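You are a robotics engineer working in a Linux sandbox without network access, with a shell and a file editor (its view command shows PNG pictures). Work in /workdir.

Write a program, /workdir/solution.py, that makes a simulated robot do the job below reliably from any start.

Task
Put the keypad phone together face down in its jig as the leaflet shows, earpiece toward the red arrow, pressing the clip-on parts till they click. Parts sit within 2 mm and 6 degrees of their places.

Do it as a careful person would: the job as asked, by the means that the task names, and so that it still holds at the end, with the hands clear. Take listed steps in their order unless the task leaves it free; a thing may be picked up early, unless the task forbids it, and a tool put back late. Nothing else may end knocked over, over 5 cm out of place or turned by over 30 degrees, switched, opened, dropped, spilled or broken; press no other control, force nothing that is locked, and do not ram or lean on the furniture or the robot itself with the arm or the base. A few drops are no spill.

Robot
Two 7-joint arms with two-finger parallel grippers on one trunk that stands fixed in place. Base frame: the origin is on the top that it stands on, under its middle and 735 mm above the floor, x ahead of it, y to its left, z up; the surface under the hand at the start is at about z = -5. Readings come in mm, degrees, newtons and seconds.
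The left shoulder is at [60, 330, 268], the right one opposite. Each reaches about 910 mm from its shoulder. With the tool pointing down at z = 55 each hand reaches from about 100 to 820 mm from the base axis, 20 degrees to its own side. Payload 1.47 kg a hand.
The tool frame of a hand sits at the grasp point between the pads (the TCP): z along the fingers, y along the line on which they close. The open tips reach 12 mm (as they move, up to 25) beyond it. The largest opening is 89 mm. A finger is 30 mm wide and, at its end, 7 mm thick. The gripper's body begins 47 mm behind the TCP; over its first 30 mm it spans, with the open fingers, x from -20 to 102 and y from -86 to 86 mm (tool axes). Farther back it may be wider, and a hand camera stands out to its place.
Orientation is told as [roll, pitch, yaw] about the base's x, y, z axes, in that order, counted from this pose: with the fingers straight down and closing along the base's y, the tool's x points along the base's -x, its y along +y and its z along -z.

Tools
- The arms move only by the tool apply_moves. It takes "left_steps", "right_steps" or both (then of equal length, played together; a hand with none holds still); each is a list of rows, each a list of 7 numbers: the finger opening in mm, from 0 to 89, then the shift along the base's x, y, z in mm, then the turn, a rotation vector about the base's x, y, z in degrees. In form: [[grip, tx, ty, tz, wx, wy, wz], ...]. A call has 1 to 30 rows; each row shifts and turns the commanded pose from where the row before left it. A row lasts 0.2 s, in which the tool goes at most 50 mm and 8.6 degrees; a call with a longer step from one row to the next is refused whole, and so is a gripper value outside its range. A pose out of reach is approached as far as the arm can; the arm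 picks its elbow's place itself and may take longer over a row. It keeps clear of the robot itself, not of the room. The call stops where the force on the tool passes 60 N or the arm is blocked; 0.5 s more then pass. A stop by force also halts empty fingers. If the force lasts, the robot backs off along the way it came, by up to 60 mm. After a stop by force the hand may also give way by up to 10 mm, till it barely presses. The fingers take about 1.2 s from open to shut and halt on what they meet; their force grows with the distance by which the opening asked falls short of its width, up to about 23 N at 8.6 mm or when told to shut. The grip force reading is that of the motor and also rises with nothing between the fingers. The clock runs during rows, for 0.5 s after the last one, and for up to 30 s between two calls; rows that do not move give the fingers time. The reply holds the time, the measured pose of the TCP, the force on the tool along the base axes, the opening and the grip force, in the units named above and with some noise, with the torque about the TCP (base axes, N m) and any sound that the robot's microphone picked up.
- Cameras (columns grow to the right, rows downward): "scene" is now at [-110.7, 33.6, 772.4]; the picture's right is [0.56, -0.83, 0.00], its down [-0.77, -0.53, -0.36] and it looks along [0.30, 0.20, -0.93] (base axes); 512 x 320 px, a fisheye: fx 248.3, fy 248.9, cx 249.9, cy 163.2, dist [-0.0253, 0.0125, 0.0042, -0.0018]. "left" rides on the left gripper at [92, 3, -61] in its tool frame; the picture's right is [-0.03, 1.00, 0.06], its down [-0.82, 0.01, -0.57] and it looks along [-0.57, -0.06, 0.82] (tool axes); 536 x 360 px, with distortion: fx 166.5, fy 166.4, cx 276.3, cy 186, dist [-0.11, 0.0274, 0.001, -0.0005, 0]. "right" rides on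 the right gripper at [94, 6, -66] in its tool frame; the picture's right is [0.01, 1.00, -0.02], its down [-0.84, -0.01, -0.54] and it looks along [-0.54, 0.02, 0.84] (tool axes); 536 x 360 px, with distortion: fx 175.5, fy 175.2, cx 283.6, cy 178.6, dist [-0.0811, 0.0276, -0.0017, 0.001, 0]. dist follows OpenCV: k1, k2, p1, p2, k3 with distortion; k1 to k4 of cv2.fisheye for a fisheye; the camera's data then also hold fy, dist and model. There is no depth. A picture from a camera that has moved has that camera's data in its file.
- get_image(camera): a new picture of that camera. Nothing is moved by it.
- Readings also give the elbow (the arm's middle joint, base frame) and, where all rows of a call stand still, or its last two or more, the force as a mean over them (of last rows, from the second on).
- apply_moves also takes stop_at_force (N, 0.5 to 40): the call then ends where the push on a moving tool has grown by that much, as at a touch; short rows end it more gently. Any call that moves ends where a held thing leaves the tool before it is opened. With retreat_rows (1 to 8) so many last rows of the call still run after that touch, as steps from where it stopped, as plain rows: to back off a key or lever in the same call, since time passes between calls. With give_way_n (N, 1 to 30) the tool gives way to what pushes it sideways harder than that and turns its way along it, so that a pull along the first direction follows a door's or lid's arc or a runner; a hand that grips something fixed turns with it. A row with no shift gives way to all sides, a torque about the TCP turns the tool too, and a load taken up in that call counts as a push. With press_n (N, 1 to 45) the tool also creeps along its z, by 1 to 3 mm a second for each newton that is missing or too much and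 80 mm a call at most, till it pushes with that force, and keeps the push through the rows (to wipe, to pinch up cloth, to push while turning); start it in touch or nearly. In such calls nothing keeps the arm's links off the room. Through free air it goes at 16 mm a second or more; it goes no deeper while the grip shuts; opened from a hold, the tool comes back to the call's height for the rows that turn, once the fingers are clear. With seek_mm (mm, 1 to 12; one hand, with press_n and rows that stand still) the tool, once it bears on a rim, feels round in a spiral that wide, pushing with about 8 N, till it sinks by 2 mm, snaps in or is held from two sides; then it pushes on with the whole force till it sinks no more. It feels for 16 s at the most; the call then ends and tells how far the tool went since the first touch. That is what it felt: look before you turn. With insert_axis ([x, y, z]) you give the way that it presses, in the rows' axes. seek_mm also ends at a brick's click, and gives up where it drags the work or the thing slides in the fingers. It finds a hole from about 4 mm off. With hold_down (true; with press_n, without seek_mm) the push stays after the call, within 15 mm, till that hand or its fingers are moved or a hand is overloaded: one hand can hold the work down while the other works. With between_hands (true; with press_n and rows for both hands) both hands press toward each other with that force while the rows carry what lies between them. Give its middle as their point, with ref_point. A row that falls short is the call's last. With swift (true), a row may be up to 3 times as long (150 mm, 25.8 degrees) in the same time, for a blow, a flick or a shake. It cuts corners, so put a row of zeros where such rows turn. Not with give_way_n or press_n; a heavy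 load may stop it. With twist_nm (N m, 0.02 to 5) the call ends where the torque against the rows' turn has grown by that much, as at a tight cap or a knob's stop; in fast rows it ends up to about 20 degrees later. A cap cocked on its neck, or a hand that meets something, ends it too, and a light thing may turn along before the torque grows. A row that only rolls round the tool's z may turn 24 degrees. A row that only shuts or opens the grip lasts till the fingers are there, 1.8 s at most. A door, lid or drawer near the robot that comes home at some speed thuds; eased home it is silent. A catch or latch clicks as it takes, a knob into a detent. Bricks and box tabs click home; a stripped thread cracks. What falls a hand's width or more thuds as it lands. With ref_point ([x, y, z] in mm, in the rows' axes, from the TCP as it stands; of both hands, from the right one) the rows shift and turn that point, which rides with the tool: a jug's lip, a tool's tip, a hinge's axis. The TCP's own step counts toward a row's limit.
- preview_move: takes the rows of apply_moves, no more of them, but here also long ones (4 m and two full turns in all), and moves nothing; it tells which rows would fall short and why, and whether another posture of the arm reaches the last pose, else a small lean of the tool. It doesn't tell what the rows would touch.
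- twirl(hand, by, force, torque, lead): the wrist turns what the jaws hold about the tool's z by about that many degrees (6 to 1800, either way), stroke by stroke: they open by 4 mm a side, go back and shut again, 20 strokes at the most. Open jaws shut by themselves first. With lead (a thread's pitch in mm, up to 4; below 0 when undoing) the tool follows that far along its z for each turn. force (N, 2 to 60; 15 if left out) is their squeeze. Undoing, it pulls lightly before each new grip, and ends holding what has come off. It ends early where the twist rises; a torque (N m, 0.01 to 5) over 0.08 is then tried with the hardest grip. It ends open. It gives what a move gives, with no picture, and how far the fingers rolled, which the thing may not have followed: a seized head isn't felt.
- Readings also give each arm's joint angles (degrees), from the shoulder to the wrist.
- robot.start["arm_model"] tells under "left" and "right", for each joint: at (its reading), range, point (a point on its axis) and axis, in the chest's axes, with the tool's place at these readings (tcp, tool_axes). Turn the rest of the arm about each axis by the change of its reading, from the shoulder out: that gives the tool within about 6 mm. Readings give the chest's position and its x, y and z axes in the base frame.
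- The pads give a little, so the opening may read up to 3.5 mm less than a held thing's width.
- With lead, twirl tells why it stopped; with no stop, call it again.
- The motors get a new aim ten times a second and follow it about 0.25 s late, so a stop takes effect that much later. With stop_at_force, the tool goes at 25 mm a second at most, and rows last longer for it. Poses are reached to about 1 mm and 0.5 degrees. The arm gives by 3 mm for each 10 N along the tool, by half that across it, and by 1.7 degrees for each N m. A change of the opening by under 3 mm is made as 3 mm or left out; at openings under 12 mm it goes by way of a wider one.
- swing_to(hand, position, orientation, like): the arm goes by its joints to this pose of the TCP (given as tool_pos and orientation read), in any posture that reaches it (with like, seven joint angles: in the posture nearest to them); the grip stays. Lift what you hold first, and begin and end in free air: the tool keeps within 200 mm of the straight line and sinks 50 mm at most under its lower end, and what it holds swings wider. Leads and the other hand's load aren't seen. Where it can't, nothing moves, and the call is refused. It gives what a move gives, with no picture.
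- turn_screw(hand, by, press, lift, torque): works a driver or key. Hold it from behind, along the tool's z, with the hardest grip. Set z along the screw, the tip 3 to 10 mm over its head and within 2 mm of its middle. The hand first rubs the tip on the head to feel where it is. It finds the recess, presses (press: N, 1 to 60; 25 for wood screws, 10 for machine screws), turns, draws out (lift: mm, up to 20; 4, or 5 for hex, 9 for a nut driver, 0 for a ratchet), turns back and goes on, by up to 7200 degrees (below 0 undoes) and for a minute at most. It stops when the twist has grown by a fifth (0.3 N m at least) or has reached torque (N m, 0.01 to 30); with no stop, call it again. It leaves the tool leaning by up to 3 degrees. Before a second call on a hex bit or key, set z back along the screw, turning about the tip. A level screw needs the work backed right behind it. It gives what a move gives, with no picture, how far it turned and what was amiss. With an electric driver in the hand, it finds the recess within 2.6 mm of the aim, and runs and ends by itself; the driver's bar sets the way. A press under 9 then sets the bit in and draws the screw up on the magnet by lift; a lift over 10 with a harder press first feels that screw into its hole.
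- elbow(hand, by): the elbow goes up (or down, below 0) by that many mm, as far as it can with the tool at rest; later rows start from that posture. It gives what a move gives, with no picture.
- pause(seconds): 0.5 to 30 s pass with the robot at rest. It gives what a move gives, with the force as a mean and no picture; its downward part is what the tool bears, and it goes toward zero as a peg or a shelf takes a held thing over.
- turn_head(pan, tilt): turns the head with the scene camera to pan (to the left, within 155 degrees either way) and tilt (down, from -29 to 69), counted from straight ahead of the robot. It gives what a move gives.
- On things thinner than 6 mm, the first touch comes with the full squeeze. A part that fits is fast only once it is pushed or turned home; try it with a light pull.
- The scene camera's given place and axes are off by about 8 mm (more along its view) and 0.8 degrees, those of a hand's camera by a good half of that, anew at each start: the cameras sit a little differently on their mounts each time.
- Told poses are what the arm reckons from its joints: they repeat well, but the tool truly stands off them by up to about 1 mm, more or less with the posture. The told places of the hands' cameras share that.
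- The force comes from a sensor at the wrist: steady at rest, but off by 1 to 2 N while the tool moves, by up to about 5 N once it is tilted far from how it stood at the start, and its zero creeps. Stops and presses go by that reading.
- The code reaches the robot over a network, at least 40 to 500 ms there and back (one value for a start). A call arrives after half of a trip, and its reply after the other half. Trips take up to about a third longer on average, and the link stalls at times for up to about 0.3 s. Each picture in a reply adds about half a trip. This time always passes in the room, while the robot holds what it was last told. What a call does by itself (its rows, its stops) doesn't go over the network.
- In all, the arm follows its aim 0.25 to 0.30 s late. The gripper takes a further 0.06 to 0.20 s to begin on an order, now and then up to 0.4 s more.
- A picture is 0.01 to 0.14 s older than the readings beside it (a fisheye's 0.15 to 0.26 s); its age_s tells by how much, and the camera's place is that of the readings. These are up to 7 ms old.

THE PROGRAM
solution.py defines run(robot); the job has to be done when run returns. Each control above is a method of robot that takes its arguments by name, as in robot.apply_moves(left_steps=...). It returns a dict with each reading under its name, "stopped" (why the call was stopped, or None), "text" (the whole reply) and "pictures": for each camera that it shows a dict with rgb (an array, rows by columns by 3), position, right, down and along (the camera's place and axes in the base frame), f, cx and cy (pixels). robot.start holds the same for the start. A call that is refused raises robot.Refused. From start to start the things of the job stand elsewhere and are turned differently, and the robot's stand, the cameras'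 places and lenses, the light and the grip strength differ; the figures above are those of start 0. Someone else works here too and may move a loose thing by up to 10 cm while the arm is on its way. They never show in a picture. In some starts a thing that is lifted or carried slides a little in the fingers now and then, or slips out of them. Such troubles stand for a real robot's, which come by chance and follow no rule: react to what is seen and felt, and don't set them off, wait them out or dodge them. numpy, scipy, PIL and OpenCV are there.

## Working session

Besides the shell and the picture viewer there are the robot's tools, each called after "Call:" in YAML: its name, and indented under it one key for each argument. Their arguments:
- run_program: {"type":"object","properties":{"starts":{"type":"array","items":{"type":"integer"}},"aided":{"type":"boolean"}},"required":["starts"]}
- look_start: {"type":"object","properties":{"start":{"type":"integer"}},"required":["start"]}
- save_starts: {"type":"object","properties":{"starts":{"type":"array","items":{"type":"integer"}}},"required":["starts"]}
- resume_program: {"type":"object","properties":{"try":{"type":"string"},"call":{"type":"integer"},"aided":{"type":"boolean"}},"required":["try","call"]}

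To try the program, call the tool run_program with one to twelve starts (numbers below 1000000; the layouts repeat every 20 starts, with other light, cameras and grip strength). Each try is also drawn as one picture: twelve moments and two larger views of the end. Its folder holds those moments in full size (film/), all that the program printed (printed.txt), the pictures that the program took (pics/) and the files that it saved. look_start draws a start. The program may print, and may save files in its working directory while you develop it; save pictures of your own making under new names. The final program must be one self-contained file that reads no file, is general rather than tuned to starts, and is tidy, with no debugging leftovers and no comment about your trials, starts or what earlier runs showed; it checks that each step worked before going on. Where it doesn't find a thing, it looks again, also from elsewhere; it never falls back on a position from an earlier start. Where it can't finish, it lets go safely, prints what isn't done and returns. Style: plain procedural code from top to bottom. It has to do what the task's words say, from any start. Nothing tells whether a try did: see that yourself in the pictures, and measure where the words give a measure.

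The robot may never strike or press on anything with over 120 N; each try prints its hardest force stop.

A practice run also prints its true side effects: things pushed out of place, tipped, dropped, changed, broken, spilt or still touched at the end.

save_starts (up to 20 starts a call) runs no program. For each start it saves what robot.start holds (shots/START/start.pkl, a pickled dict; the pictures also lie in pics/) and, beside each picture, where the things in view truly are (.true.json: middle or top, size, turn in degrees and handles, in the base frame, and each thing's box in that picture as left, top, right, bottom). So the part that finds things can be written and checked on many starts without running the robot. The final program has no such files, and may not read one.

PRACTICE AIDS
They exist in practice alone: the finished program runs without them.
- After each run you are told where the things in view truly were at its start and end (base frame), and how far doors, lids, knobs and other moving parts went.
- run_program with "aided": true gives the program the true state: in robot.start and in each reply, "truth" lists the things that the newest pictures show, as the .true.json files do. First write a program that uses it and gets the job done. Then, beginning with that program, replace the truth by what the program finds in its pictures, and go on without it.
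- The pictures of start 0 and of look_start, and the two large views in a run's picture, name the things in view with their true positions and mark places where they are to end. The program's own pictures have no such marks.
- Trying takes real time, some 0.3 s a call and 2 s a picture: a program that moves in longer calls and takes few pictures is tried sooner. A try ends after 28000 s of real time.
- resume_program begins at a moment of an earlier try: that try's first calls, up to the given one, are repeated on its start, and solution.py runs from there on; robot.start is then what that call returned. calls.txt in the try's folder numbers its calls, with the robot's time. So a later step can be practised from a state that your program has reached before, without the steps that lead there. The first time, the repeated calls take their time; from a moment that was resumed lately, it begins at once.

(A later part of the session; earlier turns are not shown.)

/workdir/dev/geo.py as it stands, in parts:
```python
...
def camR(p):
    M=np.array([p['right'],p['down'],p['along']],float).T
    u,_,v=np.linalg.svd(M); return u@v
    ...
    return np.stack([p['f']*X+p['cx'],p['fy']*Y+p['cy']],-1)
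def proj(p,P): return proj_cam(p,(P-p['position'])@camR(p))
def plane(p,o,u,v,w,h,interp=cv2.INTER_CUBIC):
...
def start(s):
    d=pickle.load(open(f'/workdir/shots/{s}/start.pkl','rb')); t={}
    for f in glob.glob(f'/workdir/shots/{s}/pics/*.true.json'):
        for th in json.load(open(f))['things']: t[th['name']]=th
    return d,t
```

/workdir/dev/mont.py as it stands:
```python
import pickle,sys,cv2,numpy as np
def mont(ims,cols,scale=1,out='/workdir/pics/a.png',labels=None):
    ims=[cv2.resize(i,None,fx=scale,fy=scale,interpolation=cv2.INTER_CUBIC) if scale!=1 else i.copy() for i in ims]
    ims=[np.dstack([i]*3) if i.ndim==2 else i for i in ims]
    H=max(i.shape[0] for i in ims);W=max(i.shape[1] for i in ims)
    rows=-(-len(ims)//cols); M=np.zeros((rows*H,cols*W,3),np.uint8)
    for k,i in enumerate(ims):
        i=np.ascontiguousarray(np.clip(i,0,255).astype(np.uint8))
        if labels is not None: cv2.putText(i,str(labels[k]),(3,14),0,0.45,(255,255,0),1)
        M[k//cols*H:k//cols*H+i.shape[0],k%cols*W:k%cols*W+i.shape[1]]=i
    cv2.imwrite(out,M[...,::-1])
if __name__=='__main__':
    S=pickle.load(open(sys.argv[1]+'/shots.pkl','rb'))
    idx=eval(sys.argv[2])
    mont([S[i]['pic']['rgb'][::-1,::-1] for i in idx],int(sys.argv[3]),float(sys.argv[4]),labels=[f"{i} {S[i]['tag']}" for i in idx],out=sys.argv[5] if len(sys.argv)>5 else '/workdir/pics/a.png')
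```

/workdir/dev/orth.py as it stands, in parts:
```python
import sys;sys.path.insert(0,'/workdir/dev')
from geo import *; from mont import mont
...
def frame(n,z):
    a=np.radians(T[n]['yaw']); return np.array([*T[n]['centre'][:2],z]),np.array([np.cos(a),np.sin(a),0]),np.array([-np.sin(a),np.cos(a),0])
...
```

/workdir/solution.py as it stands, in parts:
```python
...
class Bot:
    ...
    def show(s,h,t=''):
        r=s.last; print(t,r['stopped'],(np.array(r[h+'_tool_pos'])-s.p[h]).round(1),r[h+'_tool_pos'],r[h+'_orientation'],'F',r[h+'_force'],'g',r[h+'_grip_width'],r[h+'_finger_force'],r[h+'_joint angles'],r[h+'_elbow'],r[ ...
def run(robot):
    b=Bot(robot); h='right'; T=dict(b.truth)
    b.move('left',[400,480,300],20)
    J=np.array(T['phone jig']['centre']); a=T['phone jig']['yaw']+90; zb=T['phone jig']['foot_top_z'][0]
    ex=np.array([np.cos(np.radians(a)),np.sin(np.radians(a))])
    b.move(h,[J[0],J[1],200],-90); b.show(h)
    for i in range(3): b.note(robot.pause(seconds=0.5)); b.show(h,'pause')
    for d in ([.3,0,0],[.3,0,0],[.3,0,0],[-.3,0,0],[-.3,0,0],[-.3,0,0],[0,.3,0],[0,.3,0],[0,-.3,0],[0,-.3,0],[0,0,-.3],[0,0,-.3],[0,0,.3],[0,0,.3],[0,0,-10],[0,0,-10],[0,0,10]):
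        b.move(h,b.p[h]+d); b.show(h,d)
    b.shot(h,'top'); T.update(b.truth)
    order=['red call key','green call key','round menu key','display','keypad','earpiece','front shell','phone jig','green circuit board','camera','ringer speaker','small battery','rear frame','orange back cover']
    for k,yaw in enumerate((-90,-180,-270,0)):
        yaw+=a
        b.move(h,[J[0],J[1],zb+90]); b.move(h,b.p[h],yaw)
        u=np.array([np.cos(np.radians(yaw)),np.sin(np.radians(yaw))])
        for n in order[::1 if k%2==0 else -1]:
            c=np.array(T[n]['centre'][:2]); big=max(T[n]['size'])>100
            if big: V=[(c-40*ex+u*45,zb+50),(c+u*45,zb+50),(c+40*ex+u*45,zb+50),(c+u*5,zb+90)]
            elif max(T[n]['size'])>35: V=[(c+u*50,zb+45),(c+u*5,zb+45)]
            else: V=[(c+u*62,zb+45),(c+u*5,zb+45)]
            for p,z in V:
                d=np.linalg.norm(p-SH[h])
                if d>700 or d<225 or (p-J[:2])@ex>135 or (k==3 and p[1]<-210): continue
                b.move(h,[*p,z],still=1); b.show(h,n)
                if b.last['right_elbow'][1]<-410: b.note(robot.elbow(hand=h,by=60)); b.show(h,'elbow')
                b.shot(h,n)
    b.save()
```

View /workdir/pics/a.png

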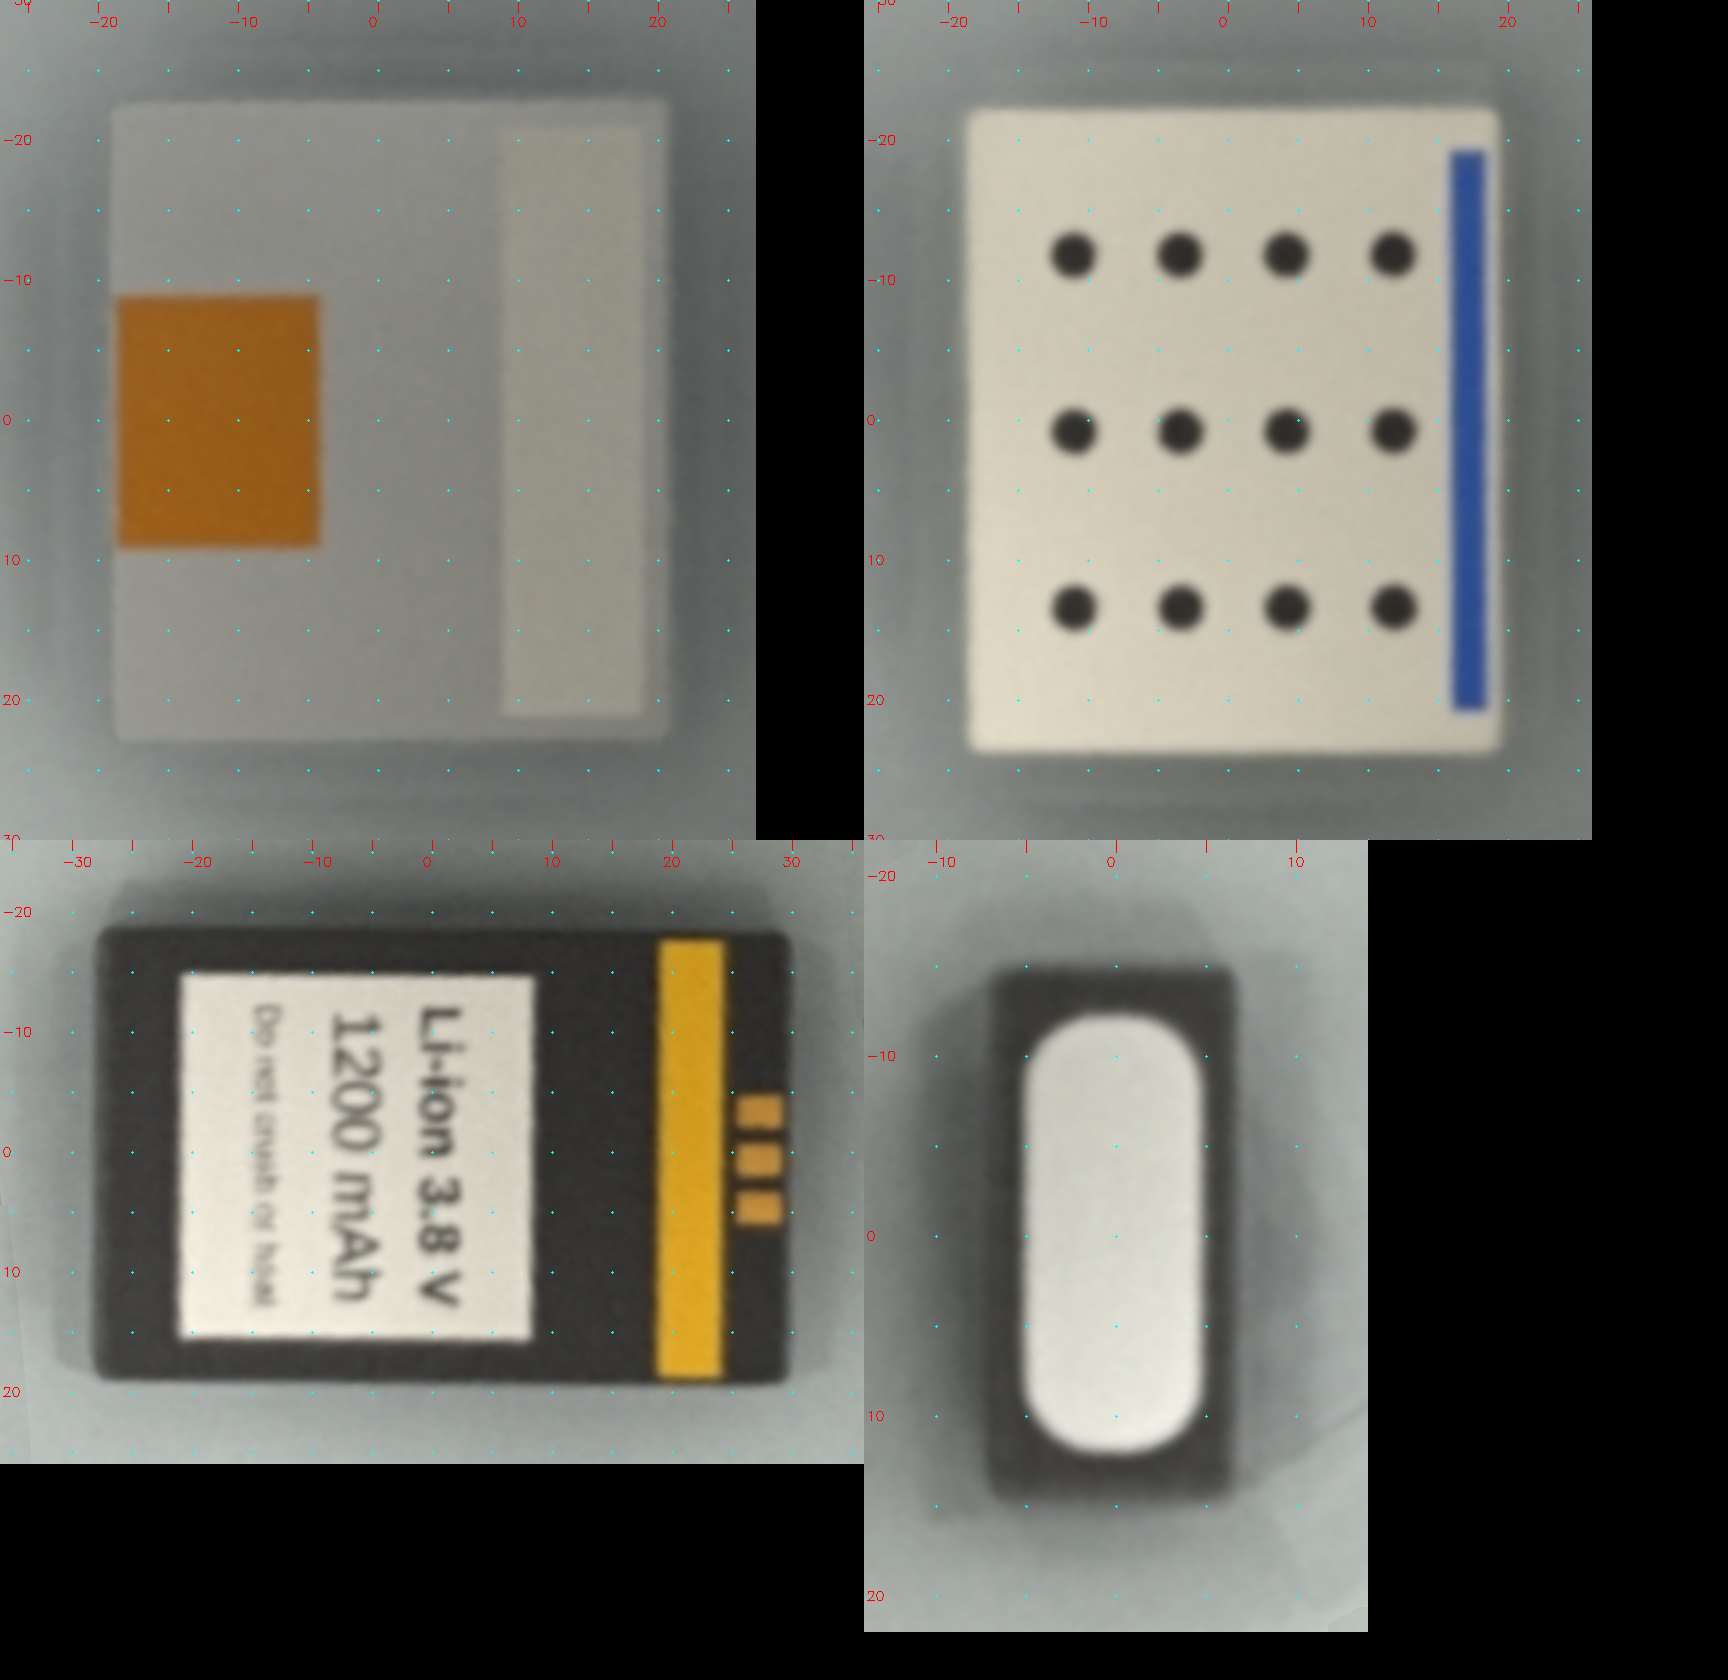

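View /workdir/pics/b.png

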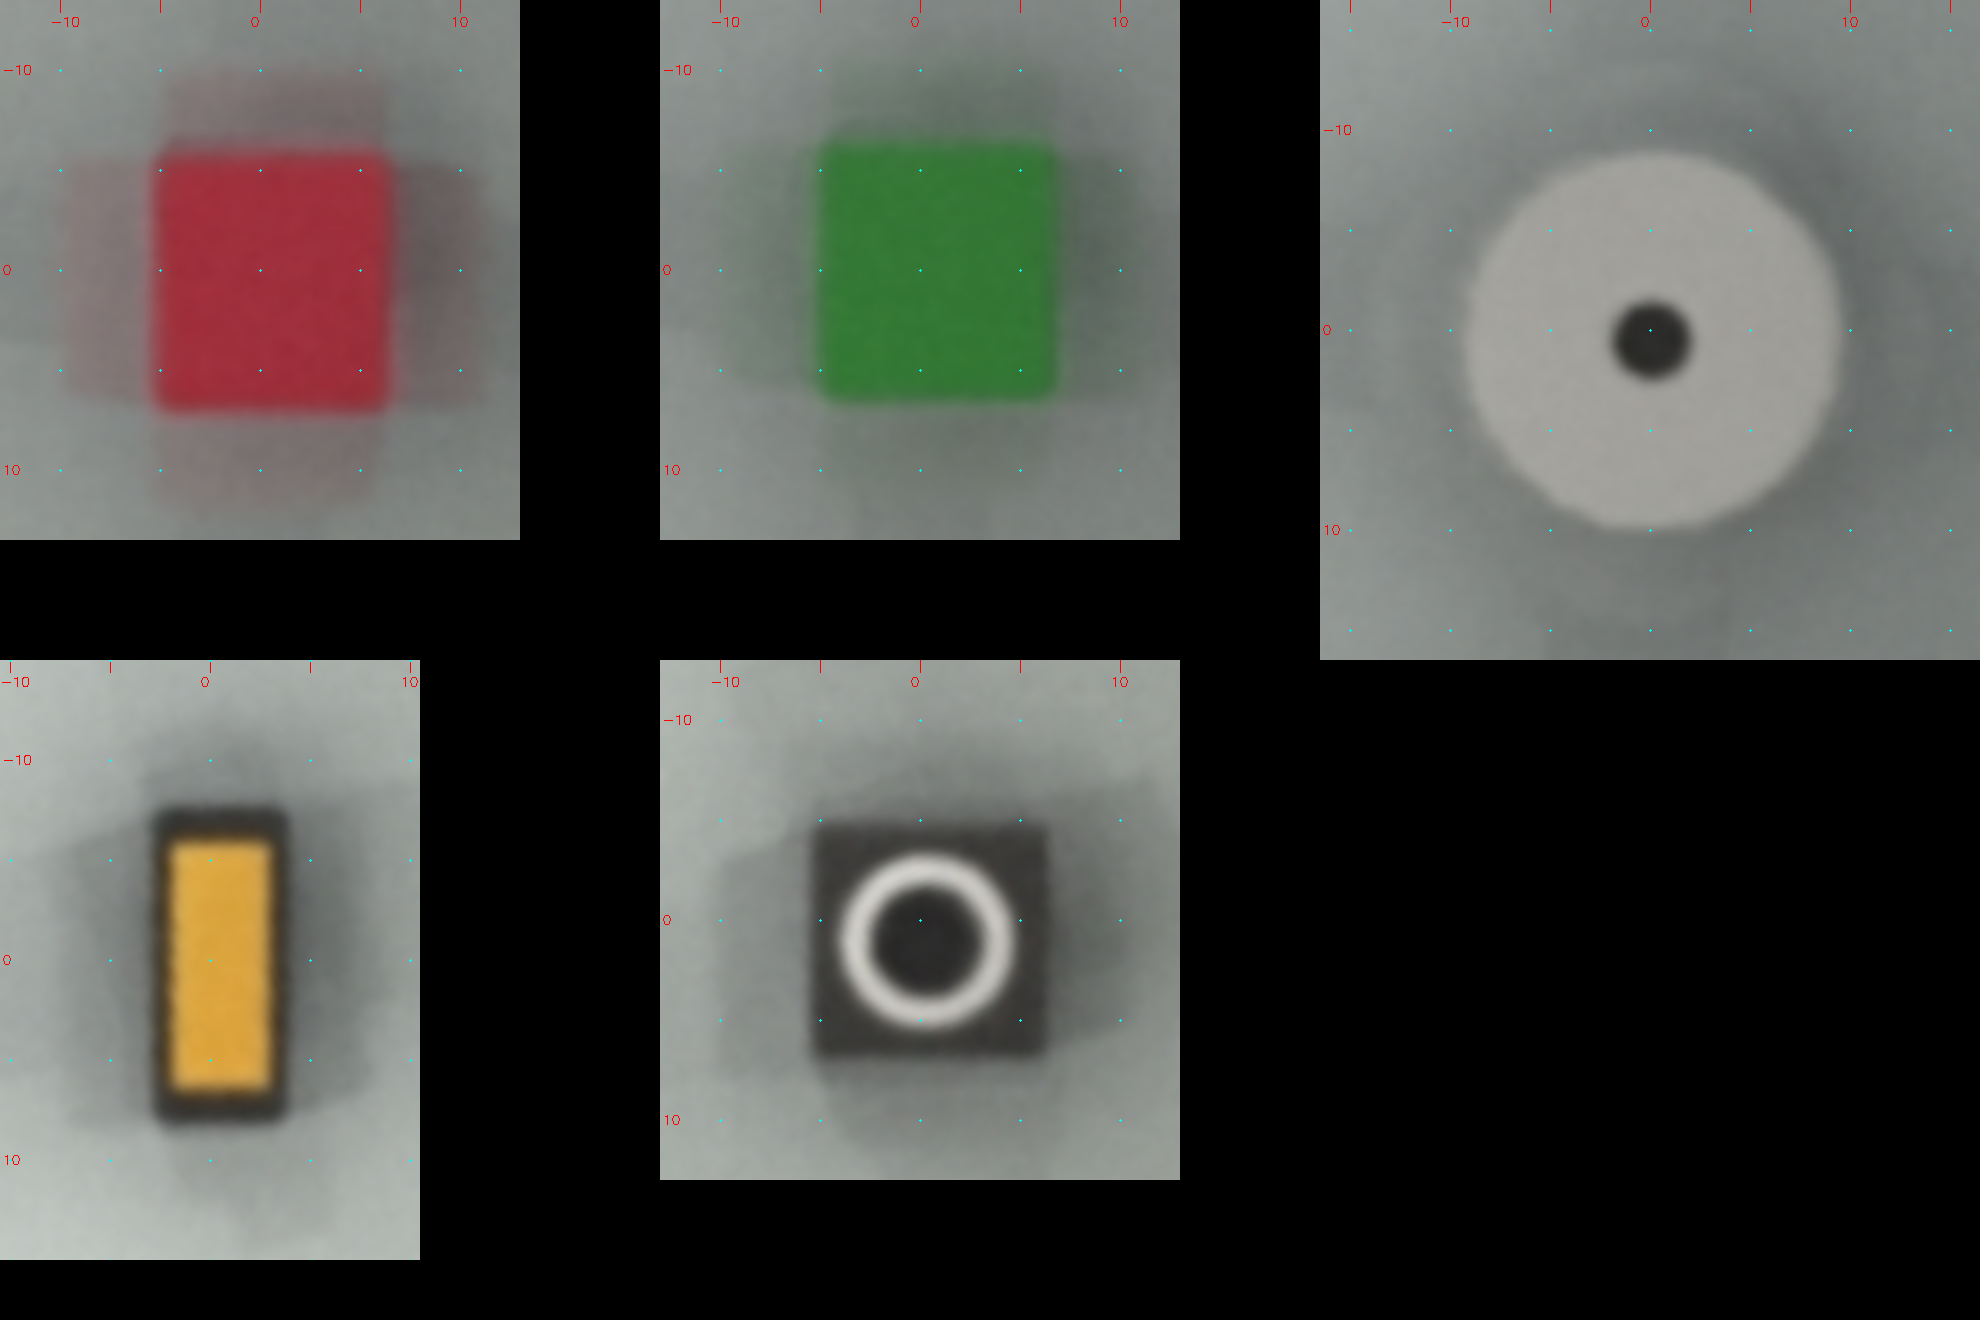

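View /workdir/pics/c.png

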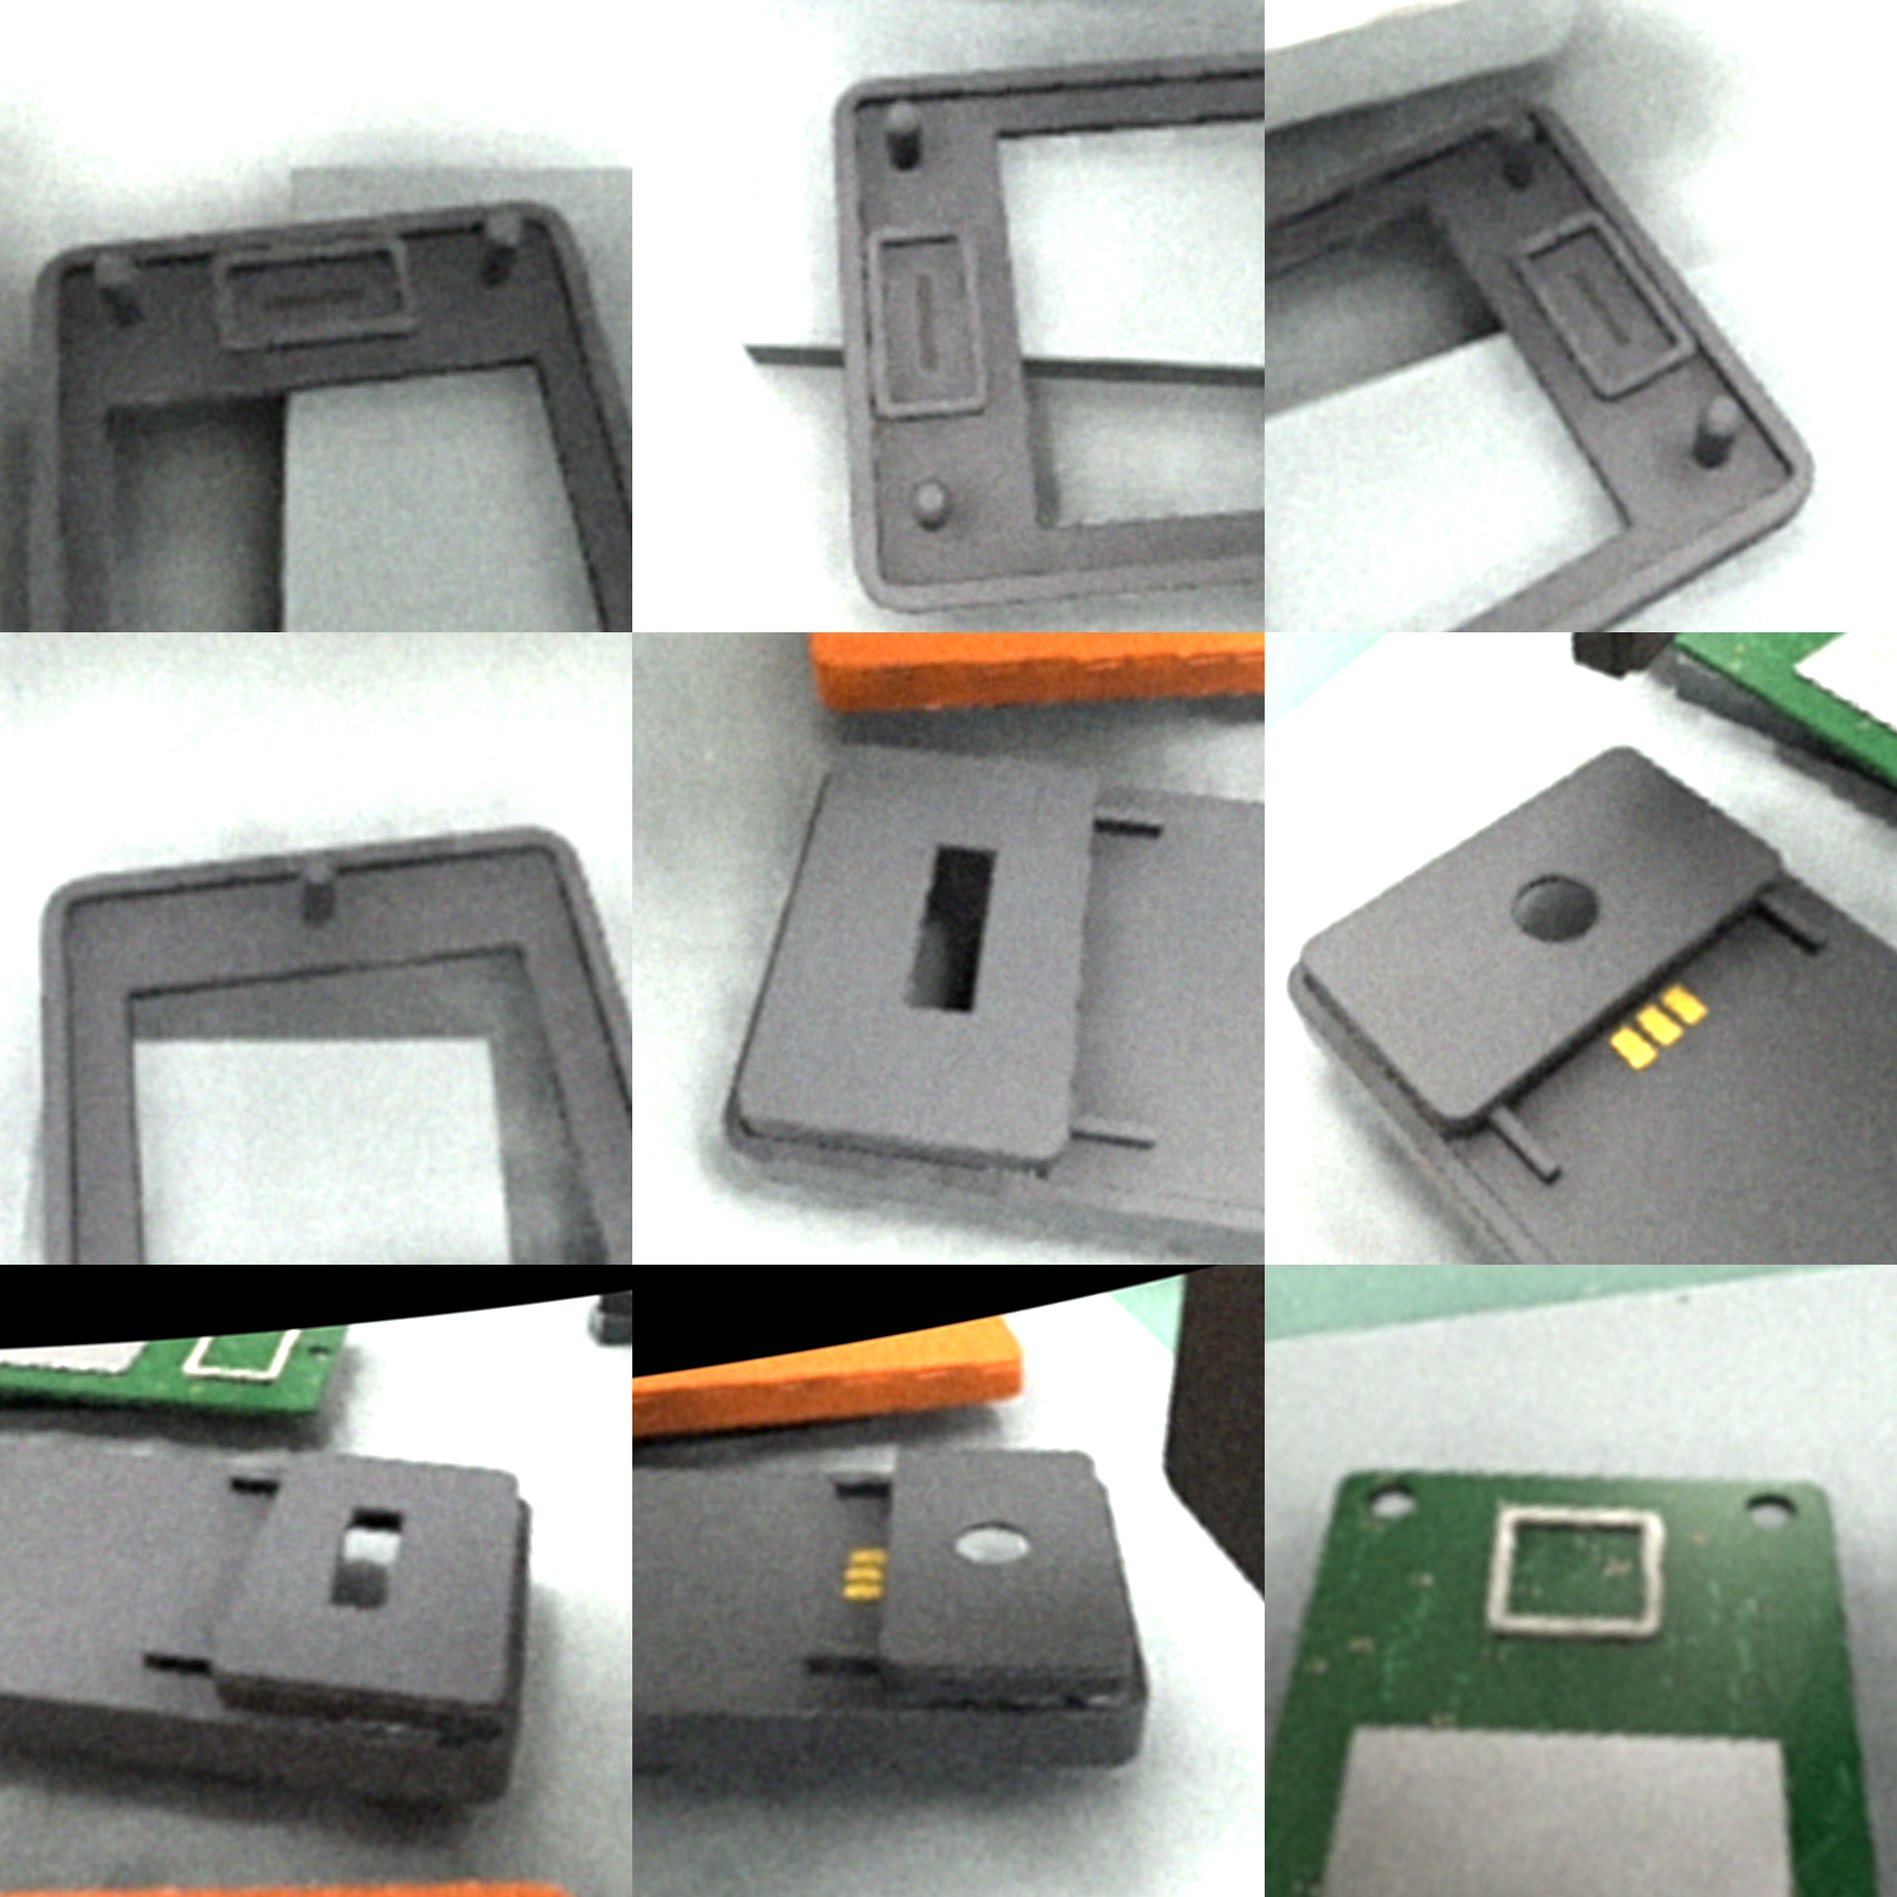

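```bash
cd /workdir
mkdir -p src; cat > src/a_head.py <<'E'
"""Assemble the keypad phone face down in its jig, in the order of the leaflet."""
import cv2
import numpy as np
from scipy.optimize import least_squares
from scipy.spatial.transform import Rotation

E
cat > src/b_shapes.py <<'E'

# ---------------------------------------------------------------- shapes of the parts
# A part's frame: x across the phone, y toward the earpiece, z up from the part's foot (mm).

COLOURS = {
    "board": (140, 143, 146), "metal": (175, 175, 175), "white": (210, 207, 195), "grey": (168, 168, 168),
    "band": (185, 185, 175), "case": (62, 62, 66), "black": (38, 38, 38), "hole": (35, 35, 35),
    "red": (170, 40, 52), "green": (45, 130, 58), "circuit": (40, 88, 50), "orange": (200, 85, 35),
    "amber": (180, 110, 35), "gold": (195, 150, 55), "yellow": (190, 150, 35), "blue": (45, 80, 160),
}
PAINTS = list(COLOURS)


def outline(width, length, radius=0.0, x=0.0, y=0.0):
    """Counter-clockwise rounded rectangle, in short pieces so that a lens may bend its sides."""
    corners = []
    for quarter, (sx, sy) in enumerate([(1, 1), (-1, 1), (-1, -1), (1, -1)]):
        for angle in np.radians(90 * quarter + np.linspace(0, 90, 7 if radius else 1)):
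            corners.append((x + sx * (width / 2 - radius) + radius * np.cos(angle),
                            y + sy * (length / 2 - radius) + radius * np.sin(angle)))
    corners = np.array(corners)
    return np.concatenate([np.linspace(a, b, int(np.ceil(np.linalg.norm(b - a) / 8 - 1e-6)), endpoint=False)
                           for a, b in zip(corners, np.roll(corners, -1, 0))])


def circle(radius, x=0.0, y=0.0):
    return outline(2 * radius, 2 * radius, radius, x, y)


def solid(colour, foot, top, *rings, holes=()):
    """Upright prisms over the rings; with foot == top they are flat prints."""
    return {"paint": PAINTS.index(colour), "foot": foot, "top": top,
            "rings": [*rings, *(hole[::-1] for hole in holes)]}


def jig_corner(sx, sy):
    ring = np.array([(28.4, 45.8), (33.6, 45.8), (33.6, 57), (33.6, 68.7), (23, 68.7), (12, 68.7),
                     (12, 63.4), (28.4, 63.4)]) * (sx, sy)
    return ring[::sx * sy]


SHAPES = {
    "jig": [solid("metal", 0, 16, outline(104, 172, 6)),
            solid("red", 16, 16, np.array([(-7.0, 73.0), (7.0, 73.0), (0.0, 83.0)])),
            solid("white", 16, 19, *(jig_corner(sx, sy) for sx in (-1, 1) for sy in (-1, 1)))],
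    "front shell": [solid("case", 0, 1.6, outline(56, 126, 5),
                          holes=[outline(42.8, 34.8, y=28.5), outline(39.8, 32.8, y=-33.5), circle(7.9, y=-4),
                                 outline(9.8, 8.8, x=-17.5, y=-4), outline(9.8, 8.8, x=17.5, y=-4)]),
                    solid("case", 1.6, 4, outline(56, 126, 5), holes=[outline(52, 122, 3)]),
                    solid("case", 1.6, 10.5, circle(1.8, -19, 56), circle(1.8, 19, 56), circle(1.8, 0, -56.7))],
    "red call key": [solid("red", 3, 8, outline(13, 12, 1))],
    "green call key": [solid("green", 3, 8, outline(13, 12, 1))],
    "round menu key": [solid("grey", 3, 8, circle(9.5)), solid("black", 8, 8, circle(2))],
    "keypad": [solid("white", 3, 8, outline(46, 38, 1)),
               solid("black", 8, 8, *(circle(1.6, 12.6 * i, 3.8 * j) for i in (-1, 0, 1) for j in (-3, -1, 1, 3))),
               solid("blue", 8, 8, outline(40, 2.5, y=16.75))],
    "display": [solid("metal", 3, 8, outline(46, 40, 1)),
                solid("band", 8, 8, outline(42, 10, y=13)),
                solid("amber", 8, 8, outline(18, 14.5, y=-12.25))],
    "earpiece": [solid("black", 0, 5.6, outline(16, 7, 1)), solid("gold", 5.6, 5.6, outline(12.4, 5))],
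    "circuit board": [solid("circuit", 0, 1.6, outline(50, 120, 3)),
                      solid("hole", 1.6, 1.6, circle(2.4, -19, 55.6), circle(2.4, 19, 55.6), circle(2.4, 0, -56.7)),
                      solid("metal", 1.6, 2.6, outline(36, 48, y=2)),
                      solid("white", 1.6, 3.6, outline(16, 16, 0.5, y=46), outline(34, 18, 0.5, y=-42),
                            holes=[outline(13, 13, y=46), outline(31, 15, y=-42)])],
    "ringer speaker": [solid("black", 0, 5.6, outline(30, 14, 1.5)), solid("metal", 5.6, 5.6, outline(24, 10, 4.5))],
    "camera": [solid("black", 0, 5.6, outline(12, 12, 0.5)),
               solid("metal", 5.9, 5.9, circle(4.3), holes=[circle(2.9)])],
    "rear frame": [solid("case", 0, 7.5, outline(56, 126, 5)),
                   solid("gold", 7.5, 7.5, *(outline(2.8, 5, x=x, y=28.7) for x in (-4, 0, 4))),
                   solid("case", 7.5, 10.5, *(outline(1.5, 8.5, x=x, y=y) for x in (-20.2, 20.2) for y in (-23.2, 27.2))),
                   solid("case", 7.5, 14, outline(50, 28.5, 3, y=45.75), outline(50, 32.5, 3, y=-43.75)),
                   solid("hole", 14, 14, circle(5, y=46), outline(22, 7, y=-42))],
    "battery": [solid("black", 0, 6.2, outline(38, 58, 1.5)),
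                solid("white", 6.2, 6.2, outline(30.4, 29.4, y=-7.2)),
                solid("yellow", 6.2, 6.2, outline(36.4, 5.3, y=20.8)),
                solid("gold", 6.2, 6.2, *(outline(2.7, 3.7, x=x, y=26.4) for x in (-4, 0, 4)))],
    "back cover": [solid("orange", 0, 8, outline(56, 126, 5)),
                   solid("hole", 8, 8, circle(5.2, y=46)),
                   solid("black", 8, 8, *(outline(1.4, 10, x=3 * i, y=-42) for i in range(-3, 4)))],
}

E
cat > src/c_geom.py <<'E'

# ---------------------------------------------------------------- poses and projection

def pose(position=(0, 0, 0), turn=(0, 0, 0)):
    """4 x 4 pose from a position and a rotation vector in degrees."""
    matrix = np.eye(4)
    matrix[:3, :3] = Rotation.from_rotvec(turn, degrees=True).as_matrix()
    matrix[:3, 3] = position
    return matrix


def level_pose(position, yaw):
    return pose(position, (0, 0, yaw))


def moved(frame, step):
    """The frame after a shift and a turn (six numbers) along its own axes."""
    return frame @ pose(step[:3], step[3:])


def between(frame, other):
    """The six numbers that move the frame to the other one."""
    step = np.linalg.solve(frame, other)
    return np.r_[step[:3, 3], Rotation.from_matrix(step[:3, :3]).as_rotvec(degrees=True)]


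def placed(frame, points):
    return np.asarray(points, float) @ frame[:3, :3].T + frame[:3, 3]


def at_height(points, z):
    return np.column_stack([points, np.broadcast_to(z, len(points))])


def yaw_of(frame):
    return np.degrees(np.arctan2(-frame[0, 1], frame[1, 1]))


def tilt_of(frame):
    return np.degrees(np.arccos(min(1.0, abs(frame[2, 2]))))


def lens(view, points):
    """Pixels of points given in the camera's frame."""
    depth = np.maximum(points[..., 2], 0.3 * np.hypot(points[..., 0], points[..., 1]) + 1e-6)
    x, y, k = points[..., 0] / depth, points[..., 1] / depth, view["dist"]
    r2 = x * x + y * y
    if view["model"] == "fisheye":
        angle = np.arctan(np.sqrt(r2))
        gain = angle * np.polyval([*k[3::-1], 1], angle ** 2) / np.sqrt(r2 + 1e-12)
        u, v = x * gain, y * gain
    else:
        edge = np.minimum(r2, 1.7 * (view["cx"] ** 2 + view["cy"] ** 2) / view["f"] ** 2)
        gain = np.polyval([k[4], k[1], k[0], 1], edge)
        u = x * gain + 2 * k[2] * x * y + k[3] * (r2 + 2 * x * x)
        v = y * gain + k[2] * (r2 + 2 * y * y) + 2 * k[3] * x * y
    return np.stack([view["f"] * u + view["cx"], view["fy"] * v + view["cy"]], -1)


def project(view, frame, points):
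    """Pixels of points given in a frame that stands in the base frame."""
    return lens(view, placed(np.linalg.solve(view["pose"], frame), points))


def unproject(view, frame, pixels, heights):
    """The points of the frame, at the given heights in it, that the pixels show."""
    centre, focus = np.array([view["cx"], view["cy"]]), np.array([view["f"], view["fy"]])
    rays = at_height((pixels - centre) / focus, 1.0)
    for _ in range(12):
        rays[:, :2] += 0.8 * (pixels - lens(view, rays)) / focus
    camera = np.linalg.solve(frame, view["pose"])
    rays = rays @ camera[:3, :3].T
    return camera[:3, 3] + rays * ((heights - camera[2, 3]) / rays[:, 2])[:, None]


def draw(shape, to_pixels, eye, size):
    """Face labels (3 * paint, + 1 or 2 on side walls) and heights of a shape seen from the eye."""
    labels, heights = np.zeros(size[::-1], np.uint8), np.zeros(size[::-1], np.uint8)
    for part in shape:
        tops, faces = [], []
        for ring in part["rings"]:
            top = to_pixels(at_height(ring, part["top"]))
            tops.append(top)
            if eye is not None and part["top"] > part["foot"]:
                foot = to_pixels(at_height(ring, part["foot"]))
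                walls = np.stack([top, np.roll(top, -1, 0), np.roll(foot, -1, 0), foot], 1)
                side, sight = np.roll(ring, -1, 0) - ring, eye[:2] - ring
                facing = side[:, 1] * sight[:, 0] > side[:, 0] * sight[:, 1]
                across = np.abs(side[:, 0]) > np.abs(side[:, 1])
                faces += [(walls[facing & across], 1), (walls[facing & ~across], 2)]
        for polygons, kind in [*faces, (tops, 0)]:
            polygons = [np.round(polygon * 16).astype(np.int32) for polygon in polygons]
            if polygons:
                cv2.fillPoly(labels, polygons, 3 * part["paint"] + kind, shift=4)
                cv2.fillPoly(heights, polygons, round(4 * part["foot" if kind else "top"]), shift=4)
    return labels, heights

E
cat > src/d_fit.py <<'E'

# ---------------------------------------------------------------- fitting a shape to pictures

TILE = 9
WALL_SHADE = 0.65


def coverage(view, shape, frame, shrink):
    """The patch of the picture around a shape, and how much of each pixel each face fills."""
    hull = np.concatenate([at_height(ring, z) for part in shape for ring in part["rings"]
                           for z in (part["foot"], part["top"])])
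    pixels = project(view, frame, hull)
    low = np.maximum(pixels.min(0).astype(int) - TILE * shrink, 0)
    size = (np.minimum(pixels.max(0).astype(int) + TILE * shrink, view["clear"].shape[::-1]) - low) // shrink
    if size.min() <= TILE:
        return None
    fine = int(np.clip(np.sqrt(8e5 / size.prod()), 3, 12))
    labels, heights = draw(shape, lambda points: (project(view, frame, points) - low + 0.5) * fine / shrink - 0.5,
                           np.linalg.solve(frame, view["pose"])[:3, 3], size * fine)
    faces = np.flatnonzero(np.bincount(labels[::2, ::2].ravel()))
    blur = max(view["blur"] / shrink, 0.3)
    shares = [cv2.resize(cv2.compare(labels, int(face), cv2.CMP_EQ), size, interpolation=cv2.INTER_AREA)
              for face in faces]
    shares = np.dstack([cv2.GaussianBlur(share / np.float32(255), (0, 0), np.hypot(blur, 0.6)) for share in shares])
    window = np.s_[low[1]:low[1] + size[1] * shrink, low[0]:low[0] + size[0] * shrink]
    rgb = cv2.resize(view["rgb"][window].astype(np.float32), size, interpolation=cv2.INTER_AREA)
    clear = cv2.resize(view["clear"][window].astype(np.float32), size, interpolation=cv2.INTER_AREA) > 0.99
    heights = cv2.dilate(heights[fine // 2::fine, fine // 2::fine], np.ones((5, 5), np.uint8)) / 4
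    return {"low": low, "faces": faces, "shares": shares, "heights": heights, "clear": clear,
            "rgb": cv2.GaussianBlur(rgb, (0, 0), 0.6)}


def face_colours(faces, shares, rgb):
    """One colour for each face that explains the pixels best; walls are darker than their tops."""
    paints = np.unique(faces // 3)
    tie = (faces[:, None] // 3 == paints) * np.where(faces % 3, WALL_SHADE, 1)[:, None]
    mix = shares @ tie
    usual = np.array([COLOURS[PAINTS[paint]] for paint in paints], float)
    usual *= rgb.sum(0) / (mix @ usual).sum(0)
    return tie @ np.linalg.solve(mix.T @ mix + np.eye(len(paints)), mix.T @ rgb + usual)


def edge_marks(view, shape, frame, shrink=1):
    """Compare the drawn shape with the picture in small tiles along its edges.

    Each tile has colours of its own, so shade and glare do little harm. It yields a point of the
    shape, the pixel where that point is seen, and a 2 x 2 weight (the inverse of its uncertainty).
    """
    patch = coverage(view, shape, frame, shrink)
    if patch is None:
        return None
    down, across = np.gradient(patch["shares"], axis=(0, 1))
    strength = (across ** 2 + down ** 2).sum(2) * patch["clear"]
    half, cell = TILE // 2, int(np.clip(np.sqrt(strength.size) / 22, 3, 7))
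    inner = strength[half:-half, half:-half]
    ny, nx = inner.shape[0] // cell, inner.shape[1] // cell
    cells = inner[:ny * cell, :nx * cell].reshape(ny, cell, nx, cell).swapaxes(1, 2).reshape(ny, nx, cell * cell)
    row, column = np.nonzero(cells.max(2) > 0.5 * strength.max() + 1e-3)
    if len(row) < 3:
        return None
    best = cells.argmax(2)[row, column]
    row, column = row * cell + best // cell + half, column * cell + best % cell + half
    dy, dx = np.mgrid[-half:half + 1, -half:half + 1].reshape(2, -1)
    tiles = (row[:, None] + dy, column[:, None] + dx)
    weight = (patch["clear"][tiles] * np.exp(-(dx ** 2 + dy ** 2) / (4 * 2.8 ** 2)))[..., None]
    shares, rgb = patch["shares"][tiles] * weight, patch["rgb"][tiles] * weight

    usual = face_colours(patch["faces"], shares.reshape(-1, shares.shape[2]), rgb.reshape(-1, 3))
    stiffness = np.diag((8 / (0.25 * np.abs(usual).max(1) + 6)) ** 2)
    solver = np.linalg.solve(shares.swapaxes(1, 2) @ shares + stiffness, shares.swapaxes(1, 2))
    colours = usual + solver @ (rgb - shares @ usual)
    rest = (rgb - shares @ colours).reshape(len(row), -1, 1)
    slopes = [-(gradient[tiles] * weight) @ colours for gradient in (across, down)]
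    free = np.stack([(slope - shares @ (solver @ slope)).reshape(len(row), -1) for slope in slopes], 2)
    slopes = np.stack([slope.reshape(len(row), -1) for slope in slopes], 1)
    firmness, pull = slopes @ free, slopes @ rest
    count = 3 * (weight ** 2).sum(1, keepdims=True)
    noise = (rest ** 2).sum(1, keepdims=True) / count + 1
    damping = 0.02 * np.trace(firmness, axis1=1, axis2=2)[:, None, None] + noise
    shift = np.linalg.solve(firmness + damping * np.eye(2), pull)
    noise = ((rest - free @ shift) ** 2).sum(1) / count[:, 0] + 1
    values, axes = np.linalg.eigh(firmness)
    values = np.maximum(values - 0.05 * values[:, 1:], 1e-6) / (20 * noise)
    sureness = np.sqrt(values / (1 + 0.12 ** 2 * values)) / shrink

    centres = patch["low"] + (np.column_stack([column, row]) + 0.5) * shrink - 0.5
    points = unproject(view, frame, centres, patch["heights"][row, column])
    return {"view": view, "points": points, "pixels": project(view, frame, points) + shrink * shift[..., 0],
            "weights": sureness[..., None] * axes.swapaxes(1, 2)}


def mark_errors(marks, frame):
    offsets = project(marks["view"], frame, marks["points"]) - marks["pixels"]
    return (marks["weights"] @ offsets[..., None])[..., 0]


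def robust_step(errors_at, start, leeway):
    """Parameters near zero (within the leeway) that make most of the errors small, and their spread."""
    values, prior = np.array(start, float), np.diag(1 / np.square(leeway))
    errors = errors_at(values)
    slopes = np.stack([(errors_at(values + 0.01 * axis) - errors) / 0.01 for axis in np.eye(len(values))], 2)
    step = np.zeros(len(values))
    for _ in range(8):
        size = np.linalg.norm(errors + slopes @ step, axis=1)
        trust = 1 / (1 + (size / max(1.5, 1.5 * np.median(size))) ** 2)
        weighted = (slopes * trust[:, None, None]).reshape(-1, len(values)).T
        firmness = weighted @ slopes.reshape(-1, len(values)) + prior
        step = -np.linalg.solve(firmness, weighted @ errors.ravel() + prior @ values)
    return values + step, np.sqrt(np.diag(np.linalg.inv(firmness)))


def fit(views, shape, guess, leeway, stages=(2, 2, 1, 1, 1, 1, 1)):
    """The pose, within about the leeway (mm, degrees) of the guess, at which the shape meets the pictures."""
    step = np.zeros(6)
    for shrink in stages:
        marks = [edge_marks(view, shape, moved(guess, step), shrink) for view in views]
        marks = [mark for mark in marks if mark]
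        if not marks:
            continue
        last = step
        step, _ = robust_step(lambda s: np.concatenate([mark_errors(mark, moved(guess, s)) for mark in marks]),
                              step, leeway)
        if shrink == 1 and np.abs(step - last).max() < 0.04:
            break
    return moved(guess, step)

E
cat > dev/lib.py <<'E'
import sys,glob,pickle,time,json
sys.path.insert(0,'/workdir/dev')
for _f in sorted(glob.glob('/workdir/src/*.py')): exec(compile(open(_f).read(),_f,'exec'))
from mont import mont
import geo
np.set_printoptions(precision=2,suppress=True,linewidth=170)
TN={'jig':'phone jig','circuit board':'green circuit board','battery':'small battery','back cover':'orange back cover'}
def true_pose(T,n):
    t=T[TN.get(n,n)]; return level_pose([*t['centre'][:2],t['foot_top_z'][0]],t['yaw'])
def mkview(p,blur=0.7):
    v={k:p[k] for k in('rgb','f','fy','cx','cy','dist','model')}; P=np.eye(4); P[:3,:3]=geo.camR(p); P[:3,3]=p['position']
    v['pose']=P; v['blur']=blur; v['clear']=np.ones(p['rgb'].shape[:2],bool); return v
def overlay(view,shape,frame,N=480,marks=True,gain=1.3,margin=12):
    hull=np.concatenate([at_height(r,z) for s in shape for r in s['rings'] for z in(s['foot'],s['top'])]); px=project(view,frame,hull)
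    px=np.clip(px,0,[536,360]); lo=px.min(0)-margin; hi=px.max(0)+margin; k=N/(hi-lo).max()
    im=cv2.warpAffine(view['rgb'],np.array([[k,0,-k*lo[0]],[0,k,-k*lo[1]]]),(N,N),flags=cv2.INTER_CUBIC)
    cl=cv2.warpAffine(view['clear'].astype(np.uint8),np.array([[k,0,-k*lo[0]],[0,k,-k*lo[1]]]),(N,N))
    im=np.clip(im*gain,0,255).astype(np.uint8); im[cl==0]=im[cl==0]*0.8+np.array([0,0,50])
    lab,_=draw(shape,lambda p:(project(view,frame,p)-lo)*k,np.linalg.solve(frame,view['pose'])[:3,3],np.array([N,N]))
    e=(lab!=np.roll(lab,1,0))|(lab!=np.roll(lab,1,1)); im[e]=im[e]*0.4+np.array([0,150,150])
    m=edge_marks(view,shape,frame) if marks else None
    if m:
        a=project(view,frame,m['points'])
        for p,q,w in zip(a,m['pixels'],m['weights']):
            s=np.linalg.norm(w[1])
            if s>2: cv2.line(im,tuple(((p-lo)*k).astype(int)),tuple(((p-lo)*k+(q-p)*25).astype(int)),(255,0,0) if s>5 else (255,255,0),1)
    return im
E
cat > dev/t1.py <<'E'
from lib import *
S=pickle.load(open('/workdir/dev/s52.pkl','rb')); d,T=geo.start(52)
mx=np.percentile([s['pic']['rgb'].mean(2) for s in S[::3]],85,axis=0); clear=cv2.dilate((mx<70).astype(np.uint8),np.ones((9,9)))==0
V=[dict(mkview(s['pic']),clear=clear,tag=s['tag']) for s in S]
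if __name__=='__main__':
  ims=[]
  for n in SHAPES:
    vs=[v for v in V if v['tag']==TN.get(n,n)]; t=time.time(); G=true_pose(T,n)
    F=fit(vs,SHAPES[n],G,[5,5,5,3,3,5]); t=time.time()-t
    one=np.array([between(F,fit([v],SHAPES[n],moved(F,[1,-1,0,0,0,1]),[5,5,.001,.001,.001,5]))[[0,1,5]] for v in vs])
    print(n,between(G,F),'single rms',np.sqrt((one**2).mean(0)),'t',round(t/len(vs),2))
    ims.append(overlay(vs[1],SHAPES[n],F))
  mont(ims,4)
E
cd dev; python3 t1.py
```

```text
jig [ 0.26  0.56 -0.62 -0.09 -0.04  0.1 ] single rms [0.33 0.3  0.13] t 0.1
front shell [-0.4  -0.38  0.4   0.05 -0.08 -0.3 ] single rms [0.14 0.17 0.05] t 0.14
red call key [ 0.75  0.64 -0.28  1.01 -0.52  0.5 ] single rms [0.12 0.13 0.64] t 0.04
green call key [ 0.12  0.86 -0.32  0.66 -0.21  0.27] single rms [0.08 0.16 0.19] t 0.03
round menu key [ 0.5   0.21 -0.31  0.92  0.29 -0.24] single rms [0.15 0.21 4.94] t 0.06
keypad [ 0.75  0.41 -0.15  0.08 -0.    0.11] single rms [0.18 0.15 0.05] t 0.06
display [ 0.05  0.83 -0.32 -0.16 -0.12  0.27] single rms [0.14 0.11 0.17] t 0.07
earpiece [0.21 0.63 0.02 1.15 1.11 0.31] single rms [0.2  0.16 0.96] t 0.05
circuit board [-0.43  0.15  0.26  0.08 -0.16  0.15] single rms [0.18 0.22 0.07] t 0.1
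ringer speaker [-0.14 -0.26 -0.05 -0.8  -0.35 -0.04] single rms [0.1  0.11 0.23] t 0.05
camera [1.03 0.43 0.22 0.46 0.08 0.65] single rms [0.3  0.57 4.11] t 0.05
rear frame [-0.51  0.28 -0.28  0.13 -0.08  0.3 ] single rms [0.39 0.17 0.3 ] t 0.11
battery [ 0.32  0.77  0.09  0.17  0.51 -0.41] single rms [0.13 0.19 0.09] t 0.06
back cover [-0.71  0.72  0.28 -0.16  0.19  0.41] single rms [0.07 0.17 0.05] t 0.06
```

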